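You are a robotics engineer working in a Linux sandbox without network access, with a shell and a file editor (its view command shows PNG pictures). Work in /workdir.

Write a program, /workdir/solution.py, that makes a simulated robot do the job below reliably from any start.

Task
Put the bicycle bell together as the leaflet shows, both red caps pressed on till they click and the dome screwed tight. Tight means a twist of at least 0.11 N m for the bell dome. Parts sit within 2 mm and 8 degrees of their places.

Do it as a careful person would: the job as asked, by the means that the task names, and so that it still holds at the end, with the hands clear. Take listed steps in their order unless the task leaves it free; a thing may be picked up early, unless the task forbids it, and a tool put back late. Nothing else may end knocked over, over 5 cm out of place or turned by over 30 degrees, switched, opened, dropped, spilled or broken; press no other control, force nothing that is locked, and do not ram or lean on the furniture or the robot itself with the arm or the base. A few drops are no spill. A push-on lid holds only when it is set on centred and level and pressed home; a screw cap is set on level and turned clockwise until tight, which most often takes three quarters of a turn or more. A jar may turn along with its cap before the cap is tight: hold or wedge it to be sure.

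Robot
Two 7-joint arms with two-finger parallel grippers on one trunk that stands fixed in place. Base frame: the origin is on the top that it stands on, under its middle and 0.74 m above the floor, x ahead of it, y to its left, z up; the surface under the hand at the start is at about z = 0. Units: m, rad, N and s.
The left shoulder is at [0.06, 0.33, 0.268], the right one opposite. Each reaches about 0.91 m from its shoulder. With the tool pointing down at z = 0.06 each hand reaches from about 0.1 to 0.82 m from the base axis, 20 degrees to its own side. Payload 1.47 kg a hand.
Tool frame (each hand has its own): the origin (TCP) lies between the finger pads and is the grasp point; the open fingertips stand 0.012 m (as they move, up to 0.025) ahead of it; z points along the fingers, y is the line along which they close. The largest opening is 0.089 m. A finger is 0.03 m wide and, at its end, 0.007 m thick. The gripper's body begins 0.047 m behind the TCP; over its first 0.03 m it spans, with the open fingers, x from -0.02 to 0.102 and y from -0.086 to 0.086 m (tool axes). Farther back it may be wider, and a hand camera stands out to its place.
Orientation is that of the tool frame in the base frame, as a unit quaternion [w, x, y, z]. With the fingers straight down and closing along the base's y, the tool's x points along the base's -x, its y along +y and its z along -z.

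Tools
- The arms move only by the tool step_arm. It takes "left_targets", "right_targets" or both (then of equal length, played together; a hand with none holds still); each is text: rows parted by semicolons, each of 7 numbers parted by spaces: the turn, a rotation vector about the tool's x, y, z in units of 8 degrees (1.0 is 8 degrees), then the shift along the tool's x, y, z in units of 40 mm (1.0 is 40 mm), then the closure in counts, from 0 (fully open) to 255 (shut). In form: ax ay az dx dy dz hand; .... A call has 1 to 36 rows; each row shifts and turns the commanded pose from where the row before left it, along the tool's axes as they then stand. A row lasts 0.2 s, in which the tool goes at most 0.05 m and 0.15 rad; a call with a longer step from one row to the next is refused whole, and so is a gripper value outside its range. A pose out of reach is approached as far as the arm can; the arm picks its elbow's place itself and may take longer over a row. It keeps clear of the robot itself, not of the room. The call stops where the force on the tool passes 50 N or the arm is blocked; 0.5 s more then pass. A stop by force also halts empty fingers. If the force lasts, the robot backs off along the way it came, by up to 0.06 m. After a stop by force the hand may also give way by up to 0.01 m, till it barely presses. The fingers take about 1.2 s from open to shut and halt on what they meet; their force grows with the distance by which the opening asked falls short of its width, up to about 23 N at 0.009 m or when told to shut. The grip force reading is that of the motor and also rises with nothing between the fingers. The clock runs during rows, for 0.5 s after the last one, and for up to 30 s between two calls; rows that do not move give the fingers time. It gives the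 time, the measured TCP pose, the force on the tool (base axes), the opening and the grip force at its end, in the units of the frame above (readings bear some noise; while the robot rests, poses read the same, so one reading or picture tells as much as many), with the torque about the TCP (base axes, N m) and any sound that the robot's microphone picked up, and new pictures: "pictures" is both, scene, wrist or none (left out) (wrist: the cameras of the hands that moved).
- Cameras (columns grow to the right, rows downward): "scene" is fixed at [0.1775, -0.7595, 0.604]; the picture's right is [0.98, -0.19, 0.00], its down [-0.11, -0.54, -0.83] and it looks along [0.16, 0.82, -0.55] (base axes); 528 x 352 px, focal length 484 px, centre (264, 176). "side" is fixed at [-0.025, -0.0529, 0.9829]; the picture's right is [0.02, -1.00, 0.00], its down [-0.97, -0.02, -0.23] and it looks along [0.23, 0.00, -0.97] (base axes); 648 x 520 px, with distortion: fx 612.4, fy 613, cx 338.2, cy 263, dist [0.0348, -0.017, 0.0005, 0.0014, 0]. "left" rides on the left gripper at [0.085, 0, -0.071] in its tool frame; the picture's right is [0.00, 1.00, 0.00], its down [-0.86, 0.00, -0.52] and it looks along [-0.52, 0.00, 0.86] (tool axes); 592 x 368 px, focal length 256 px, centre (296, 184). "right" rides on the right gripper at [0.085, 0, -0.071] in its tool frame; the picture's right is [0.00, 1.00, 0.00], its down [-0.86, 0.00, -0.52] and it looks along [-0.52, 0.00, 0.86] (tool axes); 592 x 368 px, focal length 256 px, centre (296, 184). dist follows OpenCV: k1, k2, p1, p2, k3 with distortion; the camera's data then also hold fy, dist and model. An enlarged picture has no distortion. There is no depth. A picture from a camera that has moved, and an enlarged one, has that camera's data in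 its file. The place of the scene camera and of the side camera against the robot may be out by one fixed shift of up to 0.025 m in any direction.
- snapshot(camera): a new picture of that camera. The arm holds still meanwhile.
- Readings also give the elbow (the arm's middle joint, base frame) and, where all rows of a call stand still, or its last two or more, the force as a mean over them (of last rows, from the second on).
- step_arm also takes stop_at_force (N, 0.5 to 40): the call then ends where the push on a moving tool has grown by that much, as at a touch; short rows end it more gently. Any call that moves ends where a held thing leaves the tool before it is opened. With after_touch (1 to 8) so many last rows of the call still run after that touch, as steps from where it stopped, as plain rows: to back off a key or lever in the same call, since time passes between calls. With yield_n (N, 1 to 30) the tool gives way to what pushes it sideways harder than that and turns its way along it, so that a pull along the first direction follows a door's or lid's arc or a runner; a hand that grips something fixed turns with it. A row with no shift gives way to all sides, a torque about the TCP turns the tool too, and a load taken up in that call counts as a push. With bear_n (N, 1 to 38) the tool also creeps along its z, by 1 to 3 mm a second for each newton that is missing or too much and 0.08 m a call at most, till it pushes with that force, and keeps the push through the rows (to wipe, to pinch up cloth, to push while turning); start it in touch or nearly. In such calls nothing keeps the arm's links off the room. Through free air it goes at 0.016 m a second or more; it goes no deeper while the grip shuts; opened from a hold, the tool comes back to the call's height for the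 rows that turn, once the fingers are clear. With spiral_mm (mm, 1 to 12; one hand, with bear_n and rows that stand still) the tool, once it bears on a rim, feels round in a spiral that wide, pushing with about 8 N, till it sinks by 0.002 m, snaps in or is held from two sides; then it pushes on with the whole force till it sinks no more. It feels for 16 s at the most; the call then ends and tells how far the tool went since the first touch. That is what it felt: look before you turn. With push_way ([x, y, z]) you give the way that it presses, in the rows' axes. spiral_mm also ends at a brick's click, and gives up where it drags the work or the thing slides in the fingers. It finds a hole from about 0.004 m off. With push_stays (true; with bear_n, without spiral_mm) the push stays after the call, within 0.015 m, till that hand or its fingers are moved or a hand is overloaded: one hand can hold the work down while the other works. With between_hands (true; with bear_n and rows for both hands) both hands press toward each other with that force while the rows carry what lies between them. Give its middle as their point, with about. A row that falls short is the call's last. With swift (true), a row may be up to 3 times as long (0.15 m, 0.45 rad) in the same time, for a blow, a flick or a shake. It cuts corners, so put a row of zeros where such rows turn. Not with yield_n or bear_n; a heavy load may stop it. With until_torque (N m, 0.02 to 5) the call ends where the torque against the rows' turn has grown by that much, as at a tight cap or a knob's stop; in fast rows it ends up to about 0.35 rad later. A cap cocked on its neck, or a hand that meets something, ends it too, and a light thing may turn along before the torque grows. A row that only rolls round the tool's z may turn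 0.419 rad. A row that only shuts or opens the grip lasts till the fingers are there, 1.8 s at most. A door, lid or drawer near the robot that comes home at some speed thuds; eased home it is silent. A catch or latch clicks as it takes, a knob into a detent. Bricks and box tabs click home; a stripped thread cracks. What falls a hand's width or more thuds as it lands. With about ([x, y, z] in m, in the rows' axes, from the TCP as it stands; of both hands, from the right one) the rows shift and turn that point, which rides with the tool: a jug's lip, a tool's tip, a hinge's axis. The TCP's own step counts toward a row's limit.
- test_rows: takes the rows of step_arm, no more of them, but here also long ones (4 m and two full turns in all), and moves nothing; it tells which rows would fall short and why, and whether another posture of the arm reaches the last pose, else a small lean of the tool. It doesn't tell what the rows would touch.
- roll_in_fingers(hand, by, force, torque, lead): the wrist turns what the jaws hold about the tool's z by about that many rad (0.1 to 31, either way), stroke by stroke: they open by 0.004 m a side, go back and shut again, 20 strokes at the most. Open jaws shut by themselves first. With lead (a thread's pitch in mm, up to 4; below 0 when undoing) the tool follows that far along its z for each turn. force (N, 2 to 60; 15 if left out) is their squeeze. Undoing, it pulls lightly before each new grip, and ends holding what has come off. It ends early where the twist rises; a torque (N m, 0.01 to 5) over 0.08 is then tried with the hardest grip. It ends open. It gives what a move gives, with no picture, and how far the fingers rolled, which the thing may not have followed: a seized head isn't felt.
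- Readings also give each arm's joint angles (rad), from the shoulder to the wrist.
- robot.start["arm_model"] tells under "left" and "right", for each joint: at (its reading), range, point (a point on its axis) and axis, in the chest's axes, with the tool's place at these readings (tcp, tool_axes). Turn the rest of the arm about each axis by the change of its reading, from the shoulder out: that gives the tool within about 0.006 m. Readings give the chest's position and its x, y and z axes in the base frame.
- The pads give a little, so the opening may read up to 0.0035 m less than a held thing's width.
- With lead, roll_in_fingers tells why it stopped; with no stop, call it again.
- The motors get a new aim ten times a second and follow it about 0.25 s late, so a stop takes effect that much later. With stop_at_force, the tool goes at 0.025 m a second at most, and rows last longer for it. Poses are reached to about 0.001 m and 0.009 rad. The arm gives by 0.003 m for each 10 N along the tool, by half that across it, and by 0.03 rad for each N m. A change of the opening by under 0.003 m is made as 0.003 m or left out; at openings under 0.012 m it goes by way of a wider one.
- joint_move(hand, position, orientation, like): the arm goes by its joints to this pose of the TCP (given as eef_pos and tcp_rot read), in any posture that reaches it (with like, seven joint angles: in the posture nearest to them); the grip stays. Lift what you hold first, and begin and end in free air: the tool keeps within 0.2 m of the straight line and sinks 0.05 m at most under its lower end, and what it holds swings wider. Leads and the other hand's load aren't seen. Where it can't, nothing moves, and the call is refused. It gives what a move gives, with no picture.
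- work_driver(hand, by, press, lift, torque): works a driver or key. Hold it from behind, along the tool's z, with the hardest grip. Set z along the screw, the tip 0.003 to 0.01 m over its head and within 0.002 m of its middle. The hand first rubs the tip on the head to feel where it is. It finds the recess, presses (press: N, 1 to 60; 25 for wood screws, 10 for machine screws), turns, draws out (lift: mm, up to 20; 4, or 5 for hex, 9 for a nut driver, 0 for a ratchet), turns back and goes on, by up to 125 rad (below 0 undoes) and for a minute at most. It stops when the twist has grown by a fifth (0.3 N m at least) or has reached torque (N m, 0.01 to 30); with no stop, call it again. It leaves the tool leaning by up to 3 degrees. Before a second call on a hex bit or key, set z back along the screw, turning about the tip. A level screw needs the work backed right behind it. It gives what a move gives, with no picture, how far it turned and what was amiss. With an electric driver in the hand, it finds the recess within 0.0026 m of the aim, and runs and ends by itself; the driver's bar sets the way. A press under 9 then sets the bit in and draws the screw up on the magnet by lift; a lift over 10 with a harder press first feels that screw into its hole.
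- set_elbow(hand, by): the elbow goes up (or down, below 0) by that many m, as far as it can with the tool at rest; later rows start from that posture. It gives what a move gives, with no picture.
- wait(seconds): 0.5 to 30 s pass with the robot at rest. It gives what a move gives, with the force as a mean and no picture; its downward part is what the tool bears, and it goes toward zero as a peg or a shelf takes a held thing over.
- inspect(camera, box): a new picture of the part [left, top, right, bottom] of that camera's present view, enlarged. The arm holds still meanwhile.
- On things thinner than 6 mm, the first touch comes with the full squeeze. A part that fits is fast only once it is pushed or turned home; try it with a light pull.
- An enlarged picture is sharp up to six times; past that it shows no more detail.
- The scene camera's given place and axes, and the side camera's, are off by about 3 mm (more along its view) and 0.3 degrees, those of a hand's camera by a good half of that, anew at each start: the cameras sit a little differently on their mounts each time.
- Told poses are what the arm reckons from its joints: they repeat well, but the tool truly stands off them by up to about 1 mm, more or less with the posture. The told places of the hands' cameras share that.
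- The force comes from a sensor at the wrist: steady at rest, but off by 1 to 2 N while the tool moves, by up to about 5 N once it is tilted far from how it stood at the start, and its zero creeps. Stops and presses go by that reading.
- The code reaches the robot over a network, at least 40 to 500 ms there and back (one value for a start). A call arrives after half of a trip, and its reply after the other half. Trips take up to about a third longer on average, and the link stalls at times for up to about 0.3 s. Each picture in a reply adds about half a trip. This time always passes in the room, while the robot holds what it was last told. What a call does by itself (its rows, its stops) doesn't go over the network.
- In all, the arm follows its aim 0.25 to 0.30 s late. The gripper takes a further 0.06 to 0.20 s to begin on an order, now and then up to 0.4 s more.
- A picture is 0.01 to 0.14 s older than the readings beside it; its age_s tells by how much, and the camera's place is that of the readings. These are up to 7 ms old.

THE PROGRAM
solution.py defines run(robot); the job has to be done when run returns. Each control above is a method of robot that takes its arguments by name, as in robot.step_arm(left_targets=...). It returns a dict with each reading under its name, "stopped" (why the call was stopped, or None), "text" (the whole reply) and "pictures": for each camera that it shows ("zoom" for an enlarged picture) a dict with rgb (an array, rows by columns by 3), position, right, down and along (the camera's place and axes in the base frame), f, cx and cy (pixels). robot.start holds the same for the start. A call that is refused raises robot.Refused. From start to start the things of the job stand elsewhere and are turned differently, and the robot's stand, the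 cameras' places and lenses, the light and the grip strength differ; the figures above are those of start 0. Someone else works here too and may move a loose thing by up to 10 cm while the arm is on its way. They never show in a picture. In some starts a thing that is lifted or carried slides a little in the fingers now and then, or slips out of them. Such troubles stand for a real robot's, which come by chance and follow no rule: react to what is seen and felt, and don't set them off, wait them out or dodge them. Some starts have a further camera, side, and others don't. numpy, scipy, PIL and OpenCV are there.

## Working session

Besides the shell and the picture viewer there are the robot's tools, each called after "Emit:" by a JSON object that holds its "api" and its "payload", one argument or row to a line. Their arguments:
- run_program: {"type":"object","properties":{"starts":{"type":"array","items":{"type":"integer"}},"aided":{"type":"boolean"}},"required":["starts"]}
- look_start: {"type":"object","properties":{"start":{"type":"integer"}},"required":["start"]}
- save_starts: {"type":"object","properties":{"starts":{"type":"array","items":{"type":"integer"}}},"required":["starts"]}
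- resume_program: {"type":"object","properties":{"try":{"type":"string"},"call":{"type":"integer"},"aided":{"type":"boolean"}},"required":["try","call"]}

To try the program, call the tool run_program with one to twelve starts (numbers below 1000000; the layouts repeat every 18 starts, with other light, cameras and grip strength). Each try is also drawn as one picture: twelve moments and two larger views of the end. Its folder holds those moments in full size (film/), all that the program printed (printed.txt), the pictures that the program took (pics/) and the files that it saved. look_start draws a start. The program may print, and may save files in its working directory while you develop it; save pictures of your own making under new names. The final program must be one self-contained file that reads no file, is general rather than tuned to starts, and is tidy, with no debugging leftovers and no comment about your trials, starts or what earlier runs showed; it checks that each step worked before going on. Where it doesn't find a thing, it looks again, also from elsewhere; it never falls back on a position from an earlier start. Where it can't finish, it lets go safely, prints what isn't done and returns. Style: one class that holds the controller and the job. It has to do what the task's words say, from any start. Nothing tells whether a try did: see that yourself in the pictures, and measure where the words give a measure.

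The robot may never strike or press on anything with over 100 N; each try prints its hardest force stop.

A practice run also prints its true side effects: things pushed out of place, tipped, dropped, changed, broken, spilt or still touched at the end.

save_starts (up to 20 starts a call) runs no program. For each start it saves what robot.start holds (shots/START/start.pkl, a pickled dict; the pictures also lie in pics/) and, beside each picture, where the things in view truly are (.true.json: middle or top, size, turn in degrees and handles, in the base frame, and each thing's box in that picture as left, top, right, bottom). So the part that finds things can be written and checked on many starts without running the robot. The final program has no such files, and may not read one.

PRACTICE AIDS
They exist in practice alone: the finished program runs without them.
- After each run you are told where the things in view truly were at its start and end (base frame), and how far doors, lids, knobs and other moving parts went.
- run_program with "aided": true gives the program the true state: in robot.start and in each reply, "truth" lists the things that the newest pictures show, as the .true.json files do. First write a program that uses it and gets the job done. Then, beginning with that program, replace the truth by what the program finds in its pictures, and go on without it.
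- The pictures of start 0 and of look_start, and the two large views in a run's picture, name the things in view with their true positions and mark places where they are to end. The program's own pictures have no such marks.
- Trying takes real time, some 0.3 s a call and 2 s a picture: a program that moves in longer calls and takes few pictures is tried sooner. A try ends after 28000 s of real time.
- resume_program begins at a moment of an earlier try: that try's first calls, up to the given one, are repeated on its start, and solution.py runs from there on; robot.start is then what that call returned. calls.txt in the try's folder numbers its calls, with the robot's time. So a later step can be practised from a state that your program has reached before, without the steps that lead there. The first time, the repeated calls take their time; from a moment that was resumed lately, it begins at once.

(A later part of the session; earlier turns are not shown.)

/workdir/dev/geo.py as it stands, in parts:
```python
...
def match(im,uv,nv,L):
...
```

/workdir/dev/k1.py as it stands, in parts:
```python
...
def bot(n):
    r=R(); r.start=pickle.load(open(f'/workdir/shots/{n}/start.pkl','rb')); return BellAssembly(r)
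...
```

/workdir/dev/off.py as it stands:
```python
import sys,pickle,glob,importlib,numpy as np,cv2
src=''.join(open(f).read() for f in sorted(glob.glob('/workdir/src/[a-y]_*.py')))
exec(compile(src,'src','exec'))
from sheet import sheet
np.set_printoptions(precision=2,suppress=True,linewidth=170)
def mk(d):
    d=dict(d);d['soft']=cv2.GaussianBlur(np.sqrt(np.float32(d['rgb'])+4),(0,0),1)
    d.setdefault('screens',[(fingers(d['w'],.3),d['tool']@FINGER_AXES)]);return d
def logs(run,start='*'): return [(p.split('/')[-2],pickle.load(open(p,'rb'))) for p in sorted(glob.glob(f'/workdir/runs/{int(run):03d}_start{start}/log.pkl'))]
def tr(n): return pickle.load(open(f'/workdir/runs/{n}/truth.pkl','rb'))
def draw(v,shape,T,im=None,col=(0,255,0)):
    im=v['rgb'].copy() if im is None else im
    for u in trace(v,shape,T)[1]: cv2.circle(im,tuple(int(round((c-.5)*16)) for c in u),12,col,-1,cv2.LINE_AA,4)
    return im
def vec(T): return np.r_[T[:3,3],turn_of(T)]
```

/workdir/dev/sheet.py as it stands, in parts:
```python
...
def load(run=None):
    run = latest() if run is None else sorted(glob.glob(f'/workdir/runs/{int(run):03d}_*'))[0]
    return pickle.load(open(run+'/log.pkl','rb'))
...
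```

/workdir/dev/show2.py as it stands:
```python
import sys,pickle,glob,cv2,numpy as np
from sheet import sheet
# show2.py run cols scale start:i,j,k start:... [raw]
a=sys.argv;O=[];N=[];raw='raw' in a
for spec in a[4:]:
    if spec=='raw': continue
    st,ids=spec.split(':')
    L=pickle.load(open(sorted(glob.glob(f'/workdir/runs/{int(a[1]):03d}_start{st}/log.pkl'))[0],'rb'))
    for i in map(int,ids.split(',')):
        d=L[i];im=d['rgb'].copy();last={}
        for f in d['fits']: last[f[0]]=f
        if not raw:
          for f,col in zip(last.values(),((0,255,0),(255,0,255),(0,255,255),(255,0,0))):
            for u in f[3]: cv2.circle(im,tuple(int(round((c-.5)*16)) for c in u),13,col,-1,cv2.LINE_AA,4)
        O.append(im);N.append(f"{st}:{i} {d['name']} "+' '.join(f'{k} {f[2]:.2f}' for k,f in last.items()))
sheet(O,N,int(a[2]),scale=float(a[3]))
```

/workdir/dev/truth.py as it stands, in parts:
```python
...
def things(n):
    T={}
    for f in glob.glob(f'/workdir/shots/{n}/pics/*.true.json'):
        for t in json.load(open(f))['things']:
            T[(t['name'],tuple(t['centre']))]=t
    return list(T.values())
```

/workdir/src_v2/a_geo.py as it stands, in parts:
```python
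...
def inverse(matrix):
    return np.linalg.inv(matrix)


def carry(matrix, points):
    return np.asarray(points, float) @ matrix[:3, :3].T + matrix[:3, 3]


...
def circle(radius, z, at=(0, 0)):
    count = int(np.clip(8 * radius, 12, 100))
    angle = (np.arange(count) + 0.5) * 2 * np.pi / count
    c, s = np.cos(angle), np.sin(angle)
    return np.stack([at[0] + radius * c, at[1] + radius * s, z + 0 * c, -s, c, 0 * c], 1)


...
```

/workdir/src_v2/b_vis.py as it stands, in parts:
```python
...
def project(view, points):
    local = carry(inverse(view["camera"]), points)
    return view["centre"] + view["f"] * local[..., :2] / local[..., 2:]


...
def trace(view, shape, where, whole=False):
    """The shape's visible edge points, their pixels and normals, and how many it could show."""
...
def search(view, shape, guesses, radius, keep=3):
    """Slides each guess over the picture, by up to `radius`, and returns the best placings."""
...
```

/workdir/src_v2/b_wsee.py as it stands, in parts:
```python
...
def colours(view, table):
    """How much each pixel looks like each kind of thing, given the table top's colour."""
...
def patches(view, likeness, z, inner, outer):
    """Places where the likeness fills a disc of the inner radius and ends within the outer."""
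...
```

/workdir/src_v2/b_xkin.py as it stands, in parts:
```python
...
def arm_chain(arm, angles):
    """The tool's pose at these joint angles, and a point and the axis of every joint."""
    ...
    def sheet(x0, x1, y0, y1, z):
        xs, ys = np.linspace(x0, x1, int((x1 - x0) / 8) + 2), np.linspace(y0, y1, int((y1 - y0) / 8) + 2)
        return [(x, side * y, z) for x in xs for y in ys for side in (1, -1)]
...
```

View /workdir/v/a.png

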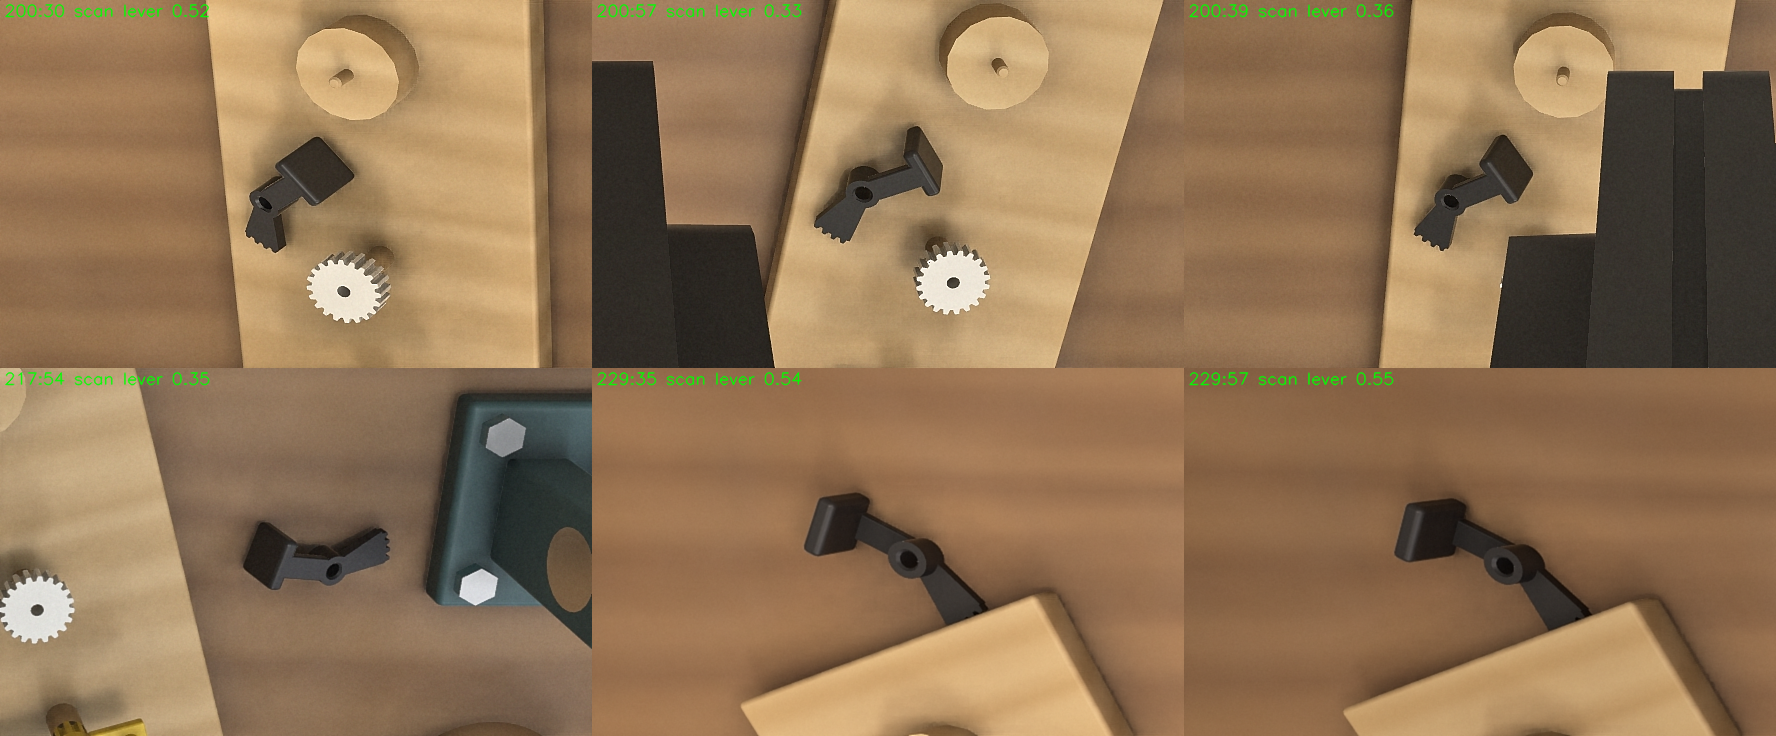

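```bash
cd /workdir/dev; python3 show2.py 27 3 1 203:74,80,84 206:72,80,24 raw; cd ..; sed -n 38,75p runs/027_start206/trace.txt | cut -c1-220
```

```text
44 move r [259.3  88.8  71.9] 65 err [-0.4  0.  -0.3] F [ 0.2 -0.3 -0.2] Tz 0.01 w 16.1  
46 move r [259.3  88.8  51.9] 65 err [-0.2  0.4 -0. ] F [ 0.3 -0.  -0.8] Tz 0.00 w 16.1  
47 move r [259.3  88.8  51.9] 65 err [-0.2  0.4  0.1] F [ 0.4  0.1 -0.1] Tz 0.00 w 4.6  
50 move r [259.3  88.8  71.9] 65 err [-0.2  0.1  0.1] F [-0.1 -0.3 -0.4] Tz 0.00 w 4.6  
   fit lever v[21] at [276.45  81.3   46.18] yaw -25.6 tilt 0.4 q 0.78 d [ 0.28 -0.04  0.04 -0.08  0.57 -0.68]
52 move r [229.5  24.3 145. ] 64 err [ 0.2  0.3 -0.1] F [ 0.2 -0.1 -0.1] Tz 0.00 w 4.6  
== place lever [   0.21   18.15   25.61 -126.2  -127.83   -0.55]
54 move r [229.5  24.4 190. ] 64 err [-0.6  0.4 -0.1] F [ 0.6  0.1 -0.2] Tz 0.00 w 4.6  
55 swing r [ 186.4 -128.4  199. ] 81 err [-0.2  0.6  0.6] F [0.3 0.  0.2] Tz 0.00 w 4.6 [ 57 -49   1 161   0  68 -23]  
57 move r [ 186.5 -128.3  199.1] 81 err [-0.6  0.1 -0. ] F [ 0.5 -0.2 -0.2] Tz 0.00 w 4.6  
60 move r [198.1 -59.3 135.1] 81 err [-0.6  0.2  0.1] F [ 0.1 -0.2 -0.2] Tz 0.00 w 4.6  
   fit lever v[24] at [217.43 -62.2  109.18] yaw -9.9 tilt 1.0 q 0.56 d [ 0.15  0.1  -0.31 -1.21  0.22  0.56]
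   sight lever v[24] at [217.36 -63.02 105.73] yaw -9.7 tilt 0.4 q 0.85 d [ 0.19 -0.74 -3.75 -0.12  0.14  0.71]
   cross_sight stand v[22, 23] at [235.58 -60.14  70.44] yaw -0.2 tilt 0.1 q 0.88 d [-0.83  0.01 -1.26  0.01  0.04  0.04]
62 move r [197.2 -57.9 119.2] 80 err [-0.6 -0.  -0.1] F [ 0.3  0.2 -0.1] Tz 0.00 w 4.6  
65 move r [197.2 -57.9 106.7] 80 err [-0.  -0.9 -6.5] F [ 0.1 -0.2  0.2] Tz 0.00 w 4.9 [ 58 -22   6 160   3  42 -18] FAIL  stopped in row 10 (right hand): touch
   fit lever v[25] at [215.   -61.53  83.96] yaw -10.9 tilt 3.8 q 0.53 d [-0.13 -0.09  0.04 -3.84  0.37 -0.68]
   sight lever v[25] at [215.72 -63.01  84.62] yaw -10.8 tilt 5.7 q 0.70 d [ 0.85 -1.41  0.7  -0.39 -5.34 -0.54]
66 move r [197.2 -57.9 116.2] 80 err [-0.3  0.1 -0.3] F [ 0.8 -0.   0. ] Tz 0.00 w 4.9  
67 move r [199.1 -58.1 120.2] 80 err [-0.5 -0.6  0.2] F [-0.   0.   0.1] Tz 0.00 w 4.9  
71 move r [199.1 -58.1 107.7] 80 err [ 0.6 -1.  -5.9] F [ 0.4 -1.5 -1.2] Tz 0.00 w 4.9 [ 59 -21   2 158   8  44 -25] FAIL  stopped in row 13 (right hand): touch
   fit lever v[26] at [215.3  -61.6   83.25] yaw -10.6 tilt 5.5 q 0.37 d [ 0.11  0.31 -0.02 -5.56  0.76 -0.25]
   sight lever v[26] at [215.47 -61.76  85.37] yaw -11.8 tilt 3.8 q 0.74 d [ 0.3   0.2   2.1   1.65 -3.31 -1.46]
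72 move r [199.1 -58.2 116.7] 80 err [-0.4  0.4  0.3] F [-0.1 -0.1  0.4] Tz 0.00 w 4.9  
73 move r [200.7 -56.4 119. ] 82 err [0.1 0.2 0.6] F [-0.1  0.3  0.1] Tz 0.00 w 4.9  
76 move r [200.7 -56.4 106.5] 82 err [ 0.4 -1.7 -7.6] F [ 0.5 -0.9 -1.6] Tz 0.00 w 4.9 [ 59 -18   0 155   9  48 -29] FAIL  stopped in row 10 (right hand): touch
   fit lever v[27] at [215.5  -59.7   85.23] yaw -7.7 tilt 3.5 q 0.76 d [-0.09  0.3   0.2  -2.21 -2.45  2.51]
77 move r [200.7 -56.4 117.3] 82 err [ 0.3 -0.1  0.6] F [ 0.1 -0.5  0.3] Tz 0.00 w 4.9  
78 move r [202.7 -58.2 119.8] 79 err [-0.2  0.1  0.4] F [ 0.4 -0.1  0.1] Tz 0.02 w 4.9  
81 move r [202.7 -58.2 107.3] 79 err [ 0.8 -1.7 -7.3] F [ 0.4 -0.8 -0.6] Tz 0.00 w 4.9 [ 59 -19  -2 156  13  47 -32] FAIL  stopped in row 10 (right hand): touch
   fit lever v[28] at [216.99 -61.37  85.21] yaw -10.4 tilt 0.7 q 0.71 d [ 0.04 -0.02  0.21 -0.2  -0.61  0.05]
83 move r [202.7 -58.2 117.8] 79 err [-0.3  0.3  0.6] F [0. 0. 0.] Tz 0.00 w 4.9  
84 move r [201.2 -57.9 119.8] 79 err [0.2 0.1 0.3] F [ 0.5 -0.2  0.1] Tz 0.01 w 4.9  
87 move r [201.2 -57.9 107.3] 79 err [ 0.9 -1.8 -7.7] F [ 0.  -0.1 -0.4] Tz 0.00 w 4.9 [ 59 -19  -2 156  14  47 -32] FAIL  stopped in row 10 (right hand): touch
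   fit lever v[29] at [214.87 -60.05  85.37] yaw -10.2 tilt 0.4 q 0.76 d [-0.01  0.28  0.22 -0.29 -0.11  0.18]
88 move r [201.2 -57.9 118.2] 79 err [ 0.3 -0.5  0.7] F [0.1 0.1 0.2] Tz -0.01 w 4.9  
89 move r [202.9 -59.3 119.9] 79 err [-0.  -0.1  0.1] F [ 0.1 -0.5  0.5] Tz 0.00 w 4.9  
92 move r [202.9 -59.3 107.4] 79 err [ 1.3 -1.7 -7. ] F [-0.2 -0.8 -1. ] Tz 0.00 w 4.9 [ 59 -19  -3 156  14  47 -33] FAIL  stopped in row 10 (right hand): touch
```

View /workdir/v/a.png

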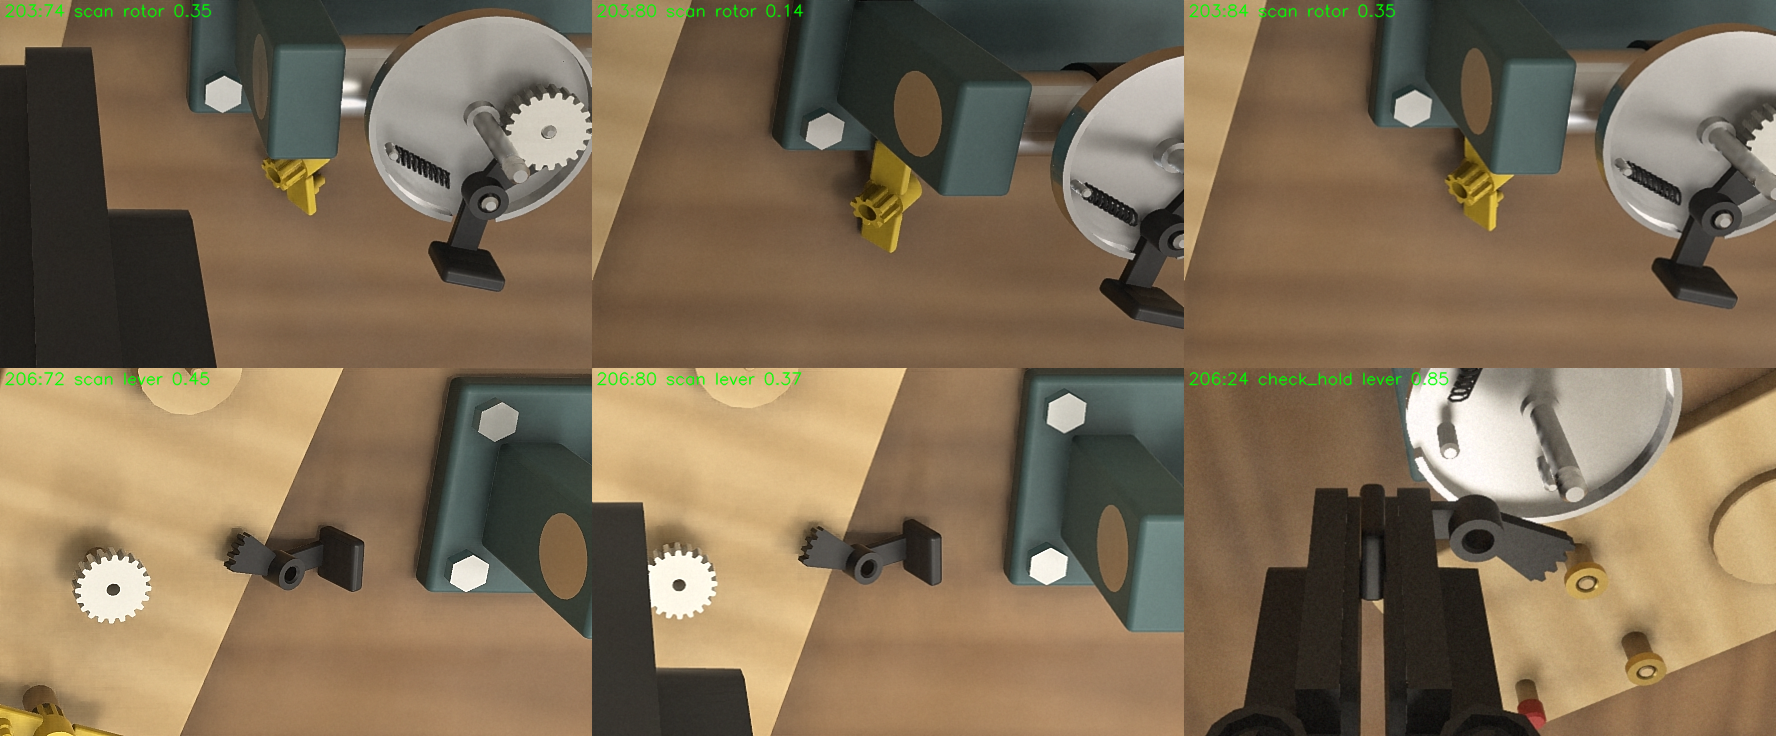

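```bash
cd /workdir; python3 - <<'E'
import glob,re,numpy as np
for f in sorted(glob.glob('runs/02[4-7]_start*/trace.txt')):
    L=open(f).read().split('\n'); out=[]; t=0
    for i,l in enumerate(L):
        m=re.match(r'(\d+) ',l)
        if m: t=m.group(1); last=l
        if l.startswith('   sight') and L[i-1].startswith('   fit') and l.split()[2]==L[i-1].split()[2]:
            d=np.array(re.search(r'd \[(.*)\]',l).group(1).split(),float); q=float(re.search(r'q (\S+)',l).group(1))
            if np.linalg.norm(d[:3])>1.5 and 'FAIL' not in last: out.append(f"{t}s {l.split()[1]} {d.round(1).tolist()} q{q}")
        if 'slipped' in l or 'not in the fingers' in l: out.append(f'{t}s '+l[6:30])
    if out: print(f.split('/')[1],out[:7])
E
sed -n 36,42p runs/027_start200/trace.txt | cut -c1-200; sed -n 67,75p runs/027_start203/trace.txt | cut -c1-200; grep -n -B3 -m1 slipped runs/027_start206/trace.txt | cut -c1-200;  sed -n 38,44p runs/027_start229/trace.txt | cut -c1-200
```

```text
024_start1 ['108s gear [0.7, -2.0, 2.0, -0.2, -0.1, -0.0] q0.86']
024_start10 ['172s the lever has slipped ou']
024_start13 ['95s the lever has slipped ou']
024_start3 ['38s the lever has slipped ou', '192s ring [0.0, 0.5, 2.2, 0.0, -0.0, -0.0] q1.0']
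025_start12 ['112s gear [0.8, -2.3, 3.4, -0.1, 0.2, -0.0] q0.8', '408s the cap has slipped out ']
025_start14 ['119s gear [-0.4, 1.1, 1.3, 0.6, 0.1, -0.0] q0.68']
025_start17 ['216s ring [0.2, 1.7, 0.7, -0.2, 0.2, -0.0] q1.0', '493s dome [-0.6, 0.1, 2.6, -0.4, 0.9, -0.0] q0.68']
026_start0 ['82s gear [0.8, -1.9, 0.8, -0.3, -0.0, -0.0] q0.84', '417s dome [1.0, 0.3, -2.0, -0.2, -0.1, -0.0] q0.8']
026_start10 ['517s dome [0.2, -0.0, -1.8, 0.1, -0.2, 0.0] q0.91']
026_start12 ['53s lever [-0.0, -0.1, -1.6, 0.1, 0.1, -0.0] q0.83', '222s ring [0.0, -0.7, 2.3, -0.2, -0.0, -0.0] q0.98']
026_start9 ['375s dome [1.5, 1.1, 0.1, 1.2, -1.1, 0.0] q0.78']
027_start200 ['52s the lever has slipped ou']
027_start203 ['75s the gear has slipped out', '148s the rotor has slipped ou']
027_start206 ['60s lever [0.2, -0.7, -3.8, -0.1, 0.1, 0.7] q0.85', '100s the lever has slipped ou']
027_start213 ['457s dome [-1.2, -0.3, -2.5, 0.0, -1.0, 0.0] q0.9']
027_start214 ['35s lever [0.1, -0.4, 1.8, -0.4, -0.8, -0.5] q0.87', '177s ring [-0.9, -0.4, -3.3, 0.0, -0.1, -0.0] q0.63', '375s dome [-1.6, -1.0, 0.0, -1.5, 5.4, -0.0] q0.88']
027_start217 ['61s the lever has slipped ou']
027_start229 ['62s the lever has slipped ou']
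46 move r [217.6 101.1  72.8] 72 err [-0.2  0.4 -0. ] F [-0.4 -0.2 -0.4] Tz 0.00 w 16.0  
48 move r [217.6 101.1  52.8] 72 err [-0.2  0.2 -0. ] F [-0.3 -0.1 -0.6] Tz 0.00 w 16.0  
50 move r [217.6 101.1  52.8] 72 err [ 0.2 -0.2  0. ] F [-0.1 -0.1 -0.4] Tz 0.00 w 4.3  
52 move r [217.6 101.1  72.8] 72 err [0.1 0.  0.1] F [-0.5 -0.3 -0. ] Tz -0.01 w 4.3  
   fit lever v[19] at [234.85  95.13  46.25] yaw -17.9 tilt 0.3 q 0.82 d [-0.32 -0.38 -0.09 -0.07  0.29  0.16]
HITCH the lever has slipped out of the fingers
55 move r [207.   71.5 140. ] 72 err [-0.   0.   0.2] F [-0.2  0.2 -0.1] Tz -0.01 w 0.0  
70 move r [192.5  92.4  69. ] 169 err [-0.  -0.2 -0.6] F [ 0.2  0.2 -0.3] Tz 0.00 w 27.9  
72 move r [192.5  92.4  49. ] 169 err [-0.  -0.1 -0. ] F [ 0.2  0.2 -0.3] Tz 0.00 w 27.9  
73 move r [192.4  92.4  49. ] 169 err [ 0.  -0.1  0. ] F [ 0.4  0.1 -0.3] Tz -0.01 w 18.3  
75 move r [192.5  92.4  69. ] 169 err [ 0.2 -0.2 -0.3] F [0.3 0.  0.1] Tz 0.00 w 18.3  
   fit gear v[29] at [184.96  93.94  48.96] yaw 60.4 tilt 0.6 q 0.68 d [-0.23  0.27  0.65 -0.66 -0.26 -0.04]
   fit gear v[29] at [185.31  93.79  48.46] yaw 53.3 tilt 2.4 q 0.31 d [-0.17 -0.13  0.15 -2.49  0.2  -1.18]
   fit gear v[29] at [185.31  93.84  48.56] yaw 67.9 tilt 3.0 q 0.34 d [-0.15 -0.07  0.25 -1.73  2.42  1.49]
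HITCH the gear has slipped out of the fingers
77 move r [194.8  92.  140. ] 168 err [ 0.2  0.2 -0.4] F [ 0.2  0.2 -0.3] Tz -0.01 w 0.0  
80-   fit lever v[31] at [214.12 -62.26  84.46] yaw -10.3 tilt 2.5 q 0.67 d [ 0.09  0.14  0.45 -1.38 -1.6  -0.23]
81-99 move r [201.9 -59.1 117. ] 79 err [-0.4 -0.4  0.1] F [ 0.2 -0.1  0.3] Tz 0.02 w 4.9  
82-100 move r [204.7 -58.4 120.4] 79 err [-0.3 -0.4 -0.2] F [0.1 0.  0.6] Tz 0.00 w 4.9  
83:HITCH the lever has slipped out of the fingers
56 move l [275.8 657.4  71.5] -81 err [0.3 0.4 0.2] F [ 0.6  0.3 -0.4] Tz 0.01 w 16.0  
58 move l [275.8 657.4  51.5] -81 err [-0.1 -0.4 -0.6] F [ 0.6  0.2 -3.4] Tz 0.00 w 16.0  
60 move l [275.8 657.4  51.5] -81 err [-0.2 -0.  -0.1] F [ 0.3  0.2 -0.2] Tz 0.00 w 4.4  
62 move l [275.8 657.4  71.5] -81 err [-0.2  0.   0.2] F [ 0.1  0.2 -0.1] Tz 0.00 w 4.4  
   fit lever v[23] at [293.43 660.31  46.36] yaw 8.1 tilt 0.7 q 0.86 d [ 0.02  0.29  0.89 -0.49 -0.53 -0.54]
HITCH the lever has slipped out of the fingers
66 move l [338.  646.1 147.1] -81 err [-0.   0.1  0. ] F [ 0.2  0.1 -0.1] Tz 0.00 w 0.0  
```

```bash
cd /workdir/dev; cat k1.py k2.py truth.py; python3 - <<'E'
from k1 import *
b=bot(0); a=b.arms['left']
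T,p,ax=arm_chain(a,a['at']); print(carry(inverse(T),p).round(0)); print(a['point'].round(0), a['range'])
import json; d=json.load(open('/workdir/shots/0/pics/000_scene.true.json')) if False else None
from truth import things
for k in things(0): print(k)
E
```

```text
from off import *
class R: pass
def bot(n):
    r=R(); r.start=pickle.load(open(f'/workdir/shots/{n}/start.pkl','rb')); return BellAssembly(r)
b=bot(0)
def show(h,A,wa,B,wb,say):
    arm=b.arms[h]; qa=joint_angles(arm,A,wa) if not isinstance(wa,list) else np.array(wa,float); qb=joint_angles(arm,B,wb)
    print(say,qa.round(),qb.round())
    A=arm_chain(arm,qa)[0]
    for t in np.linspace(0,1,7):
        T,pts,_=arm_chain(arm,qa+t*(qb-qa)); p=T[:3,3]; d=B[:3,3]-A[:3,3]; s=np.clip((p-A[:3,3])@d/(d@d),0,1)
        print('   ',p.round(),'dev',round(np.linalg.norm(p-A[:3,3]-s*d)),'tilt',round(180-tilt_of(T)),'elbow',pts[3].round(), 'cam',carry(T,(100,0,-70)).round())
if __name__=='__main__':
    print(b.arms['right']['range'])
    show('right',hand_pose((250,-170.8,270),-6),150,hand_pose((234,-107,270),90),0,'refused')
    show('right',hand_pose((250,-170.8,270),-6),150,hand_pose((434,-107,370),90),0,'refused')
    show('left',hand_pose((250,452,270),67),150,hand_pose((172,513,270),43),0,'ok')
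    show('left',hand_pose((250,-59,270),90),-150,hand_pose((244,-178,270),6),0,'ok')
    show('left',hand_pose((300,370,520),0),0,hand_pose((112,41,270),82),-150,'ok')
from k1 import *
from truth import things
NAMES={'thumb lever':'lever','white gear':'gear','yellow striker rotor':'rotor','brass striker ring':'ring','red peg cap':'cap','bell dome':'dome'}
SH={6:100,9:100,15:100,17:100,10:500,14:500,13:550}
def setup(n):
    b=bot(n); sh=SH.get(n%18,0)
    b.known['stand']=[shift(235,-60+sh,72)@spin(0)]
    b.table=[-900,540+sh]
    for t in things(n):
        if t['name'] in NAMES:
            k=NAMES[t['name']]; c=np.array(t['centre'])*1000; yaw=t.get('yaw',0) or 0
            if k=='lever': T=shift(c[0],c[1],27)@spin(yaw+80)@shift(1,2,0)
            elif k=='rotor': T=shift(c[0],c[1],36.5)@spin(yaw+90)
            elif k=='dome': T=shift(c[0],c[1],0 if c[2]<18 else 6)
            else: T=shift(c[0],c[1],KINDS[k].rest)
            b.known[k].append(T)
    return b
if __name__=='__main__':
  for n in map(int,sys.argv[1:]):
    b=setup(n); out=[]
    for name,seat in STEPS:
        w=b.known[name].pop(0)
        ps=b.plans(name,w,seat)
        out.append(f"{name}:"+(f"{ps[0].cost:.1f}{ps[0].hand[0]}{ps[0].wrist}/{len(ps)}" if ps else 'NONE'))
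        if ps: b.hand=ps[0].hand
        b.fitted.append((name,seat))
    print(n,' '.join(out),flush=True)
import json,glob,numpy as np
def things(n):
    T={}
    for f in glob.glob(f'/workdir/shots/{n}/pics/*.true.json'):
        for t in json.load(open(f))['things']:
            T[(t['name'],tuple(t['centre']))]=t
    return list(T.values())
[[ 326.  263.   68.]
 [ 326.  263.   68.]
 [ 371.  301. -219.]
 [ 331.  269. -230.]
 [  59.   48. -247.]
 [  59.   48. -247.]
 [  -0.    0. -150.]]
[[ 60. 330.   0.]
 [ 60. 330.   0.]
 [ 14. 368. 287.]
 [ 54. 336. 298.]
 [327. 115. 315.]
 [327. 115. 315.]
 [386.  67. 218.]] [[-175.  175.]
 [-116.  118.]
 [-175.  175.]
 [  -3.  181.]
 [-175.  175.]
 [ -95.  178.]
 [-175.  175.]]
{'name': 'thumb lever', 'centre': [0.3, 0.122, 0.027], 'size': [0.027, 0.038, 0.014], 'yaw': -97.0, 'tilt': 0, 'foot_top_z': [0.02, 0.034], 'box': [326, 11, 353, 46]}
{'name': 'white gear', 'centre': [0.239, 0.132, 0.025], 'size': [0.018, 0.018, 0.009], 'yaw': -97.0, 'tilt': 0, 'foot_top_z': [0.02, 0.029]}
{'name': 'yellow striker rotor', 'centre': [0.192, 0.138, 0.029], 'size': [0.041, 0.012, 0.018], 'yaw': -97.0, 'tilt': 0, 'foot_top_z': [0.02, 0.038]}
{'name': 'brass striker ring', 'centre': [0.2, -0.179, 0.024], 'size': [0.014, 0.013, 0.003], 'yaw': -95.0, 'tilt': 0, 'foot_top_z': [0.022, 0.025]}
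{'name': 'brass striker ring', 'centre': [0.195, -0.231, 0.024], 'size': [0.014, 0.013, 0.003], 'yaw': -95.0, 'tilt': 0, 'foot_top_z': [0.022, 0.025]}
{'name': 'red peg cap', 'centre': [0.154, -0.175, 0.024], 'size': [0.01, 0.01, 0.007], 'yaw': -95.0, 'tilt': 0, 'foot_top_z': [0.02, 0.027]}
{'name': 'red peg cap', 'centre': [0.149, -0.227, 0.024], 'size': [0.01, 0.01, 0.007], 'yaw': -95.0, 'tilt': 0, 'foot_top_z': [0.02, 0.027]}
{'name': 'bell dome', 'centre': [0.102, -0.016, 0.015], 'size': [0.058, 0.058, 0.03], 'yaw': 172.0, 'tilt': 0, 'foot_top_z': [0.0, 0.03]}
{'name': 'rusty sprocket', 'centre': [0.293, -0.372, 0.026], 'size': [0.06, 0.059, 0.005], 'yaw': -90.0, 'tilt': 0, 'foot_top_z': [0.024, 0.029]}
{'name': 'bell leaflet', 'centre': [0.499, -0.132, 0.133], 'size': [0.42, 0.193, 0.265], 'yaw': -88.0, 'tilt': 0, 'foot_top_z': [0.0, 0.265], 'box': [0, 102, 308, 329]}
{'name': 'black sprocket', 'centre': [0.217, -0.336, 0.026], 'size': [0.052, 0.051, 0.005], 'yaw': -90.0, 'tilt': 0, 'foot_top_z': [0.024, 0.029]}
{'name': 'red knurled ring', 'centre': [0.293, -0.452, 0.026], 'size': [0.04, 0.039, 0.012], 'yaw': -90.0, 'tilt': 0, 'foot_top_z': [0.02, 0.033]}
{'name': 'gold sprocket', 'centre': [0.217, -0.412, 0.026], 'size': [0.056, 0.055, 0.005], 'yaw': -90.0, 'tilt': 0, 'foot_top_z': [0.024, 0.029]}
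{'name': 'sprocket board', 'centre': [0.255, -0.412, 0.014], 'size': [0.228, 0.152, 0.028], 'yaw': -90.0, 'tilt': 0, 'foot_top_z': [0.0, 0.028], 'box': [0, 0, 39, 54]}
{'name': 'dome board', 'centre': [0.214, -0.207, 0.013], 'size': [0.104, 0.176, 0.025], 'yaw': -95.0, 'tilt': 0, 'foot_top_z': [0.0, 0.025], 'box': [36, 0, 128, 34]}
{'name': 'gear board', 'centre': [0.251, 0.13, 0.014], 'size': [0.09, 0.176, 0.027], 'yaw': -97.0, 'tilt': 0, 'foot_top_z': [0.0, 0.027], 'box': [302, 0, 380, 65]}
```

View /workdir/runs/027_start204/film.png

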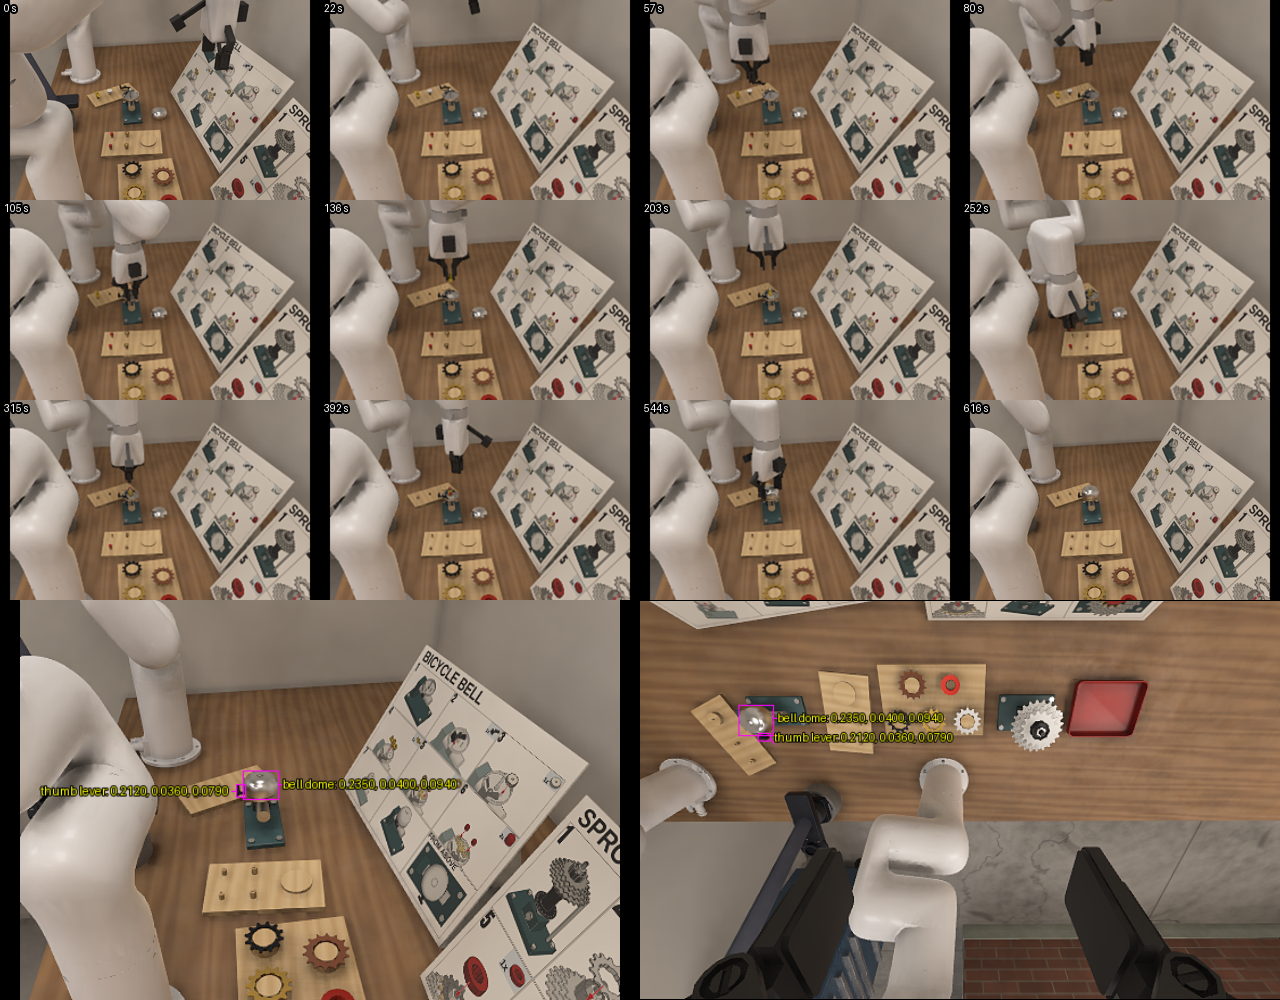

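```bash
cd /workdir/dev; cat > t9.py <<'E'
from off import *
L=logs(27,205)[0][1]; O=[];N=[]
for i,d in enumerate(L):
    if d['name']=='scan' and d['f']<300 and len(O)<6:
        v=mk(d); lk=colours(v,np.median(np.float32(v['rgb'][60:230]).reshape(-1,3),0)+4)
        u=project(v,np.array([291,131,25.]))
        im=v['rgb'].copy(); cv2.circle(im,tuple(int(c) for c in u),25,(0,255,0),1)
        O+=[im,np.uint8(255*np.dstack([lk['lever']]*3))]; N+=[str(i),'']
        print(i,[p[:2].round() for p in patches(v,lk['lever'],20,15,25)])
sheet(O,N,2,scale=1)
E
python3 t9.py
```

```text
4 [array([224., 204.]), array([-20., -66.]), array([ 7., -4.]), array([  6., -30.]), array([170., 159.]), array([169., 249.]), array([ 217., -147.]), array([286., 131.]), array([ 74., 137.]), array([224., 230.]), array([ 73., 278.]), array([ 204., -189.])]
16 [array([6., 8.]), array([ 454., -513.]), array([-20.,  63.]), array([ 223., -180.]), array([ 500., -171.]), array([ 308., -285.]), array([ 230., -327.]), array([288., 134.]), array([ 169., -216.]), array([  84., -147.]), array([ 280., -285.]), array([ 296., -447.])]
20 [array([ 228., -322.]), array([ 226., -388.]), array([ 312., -278.]), array([ 300., -353.]), array([ 504., -301.]), array([226.,  62.]), array([ 282., -278.]), array([172.,  19.]), array([286., 133.]), array([88., 49.]), array([76., -2.]), array([ 74., 134.])]
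```

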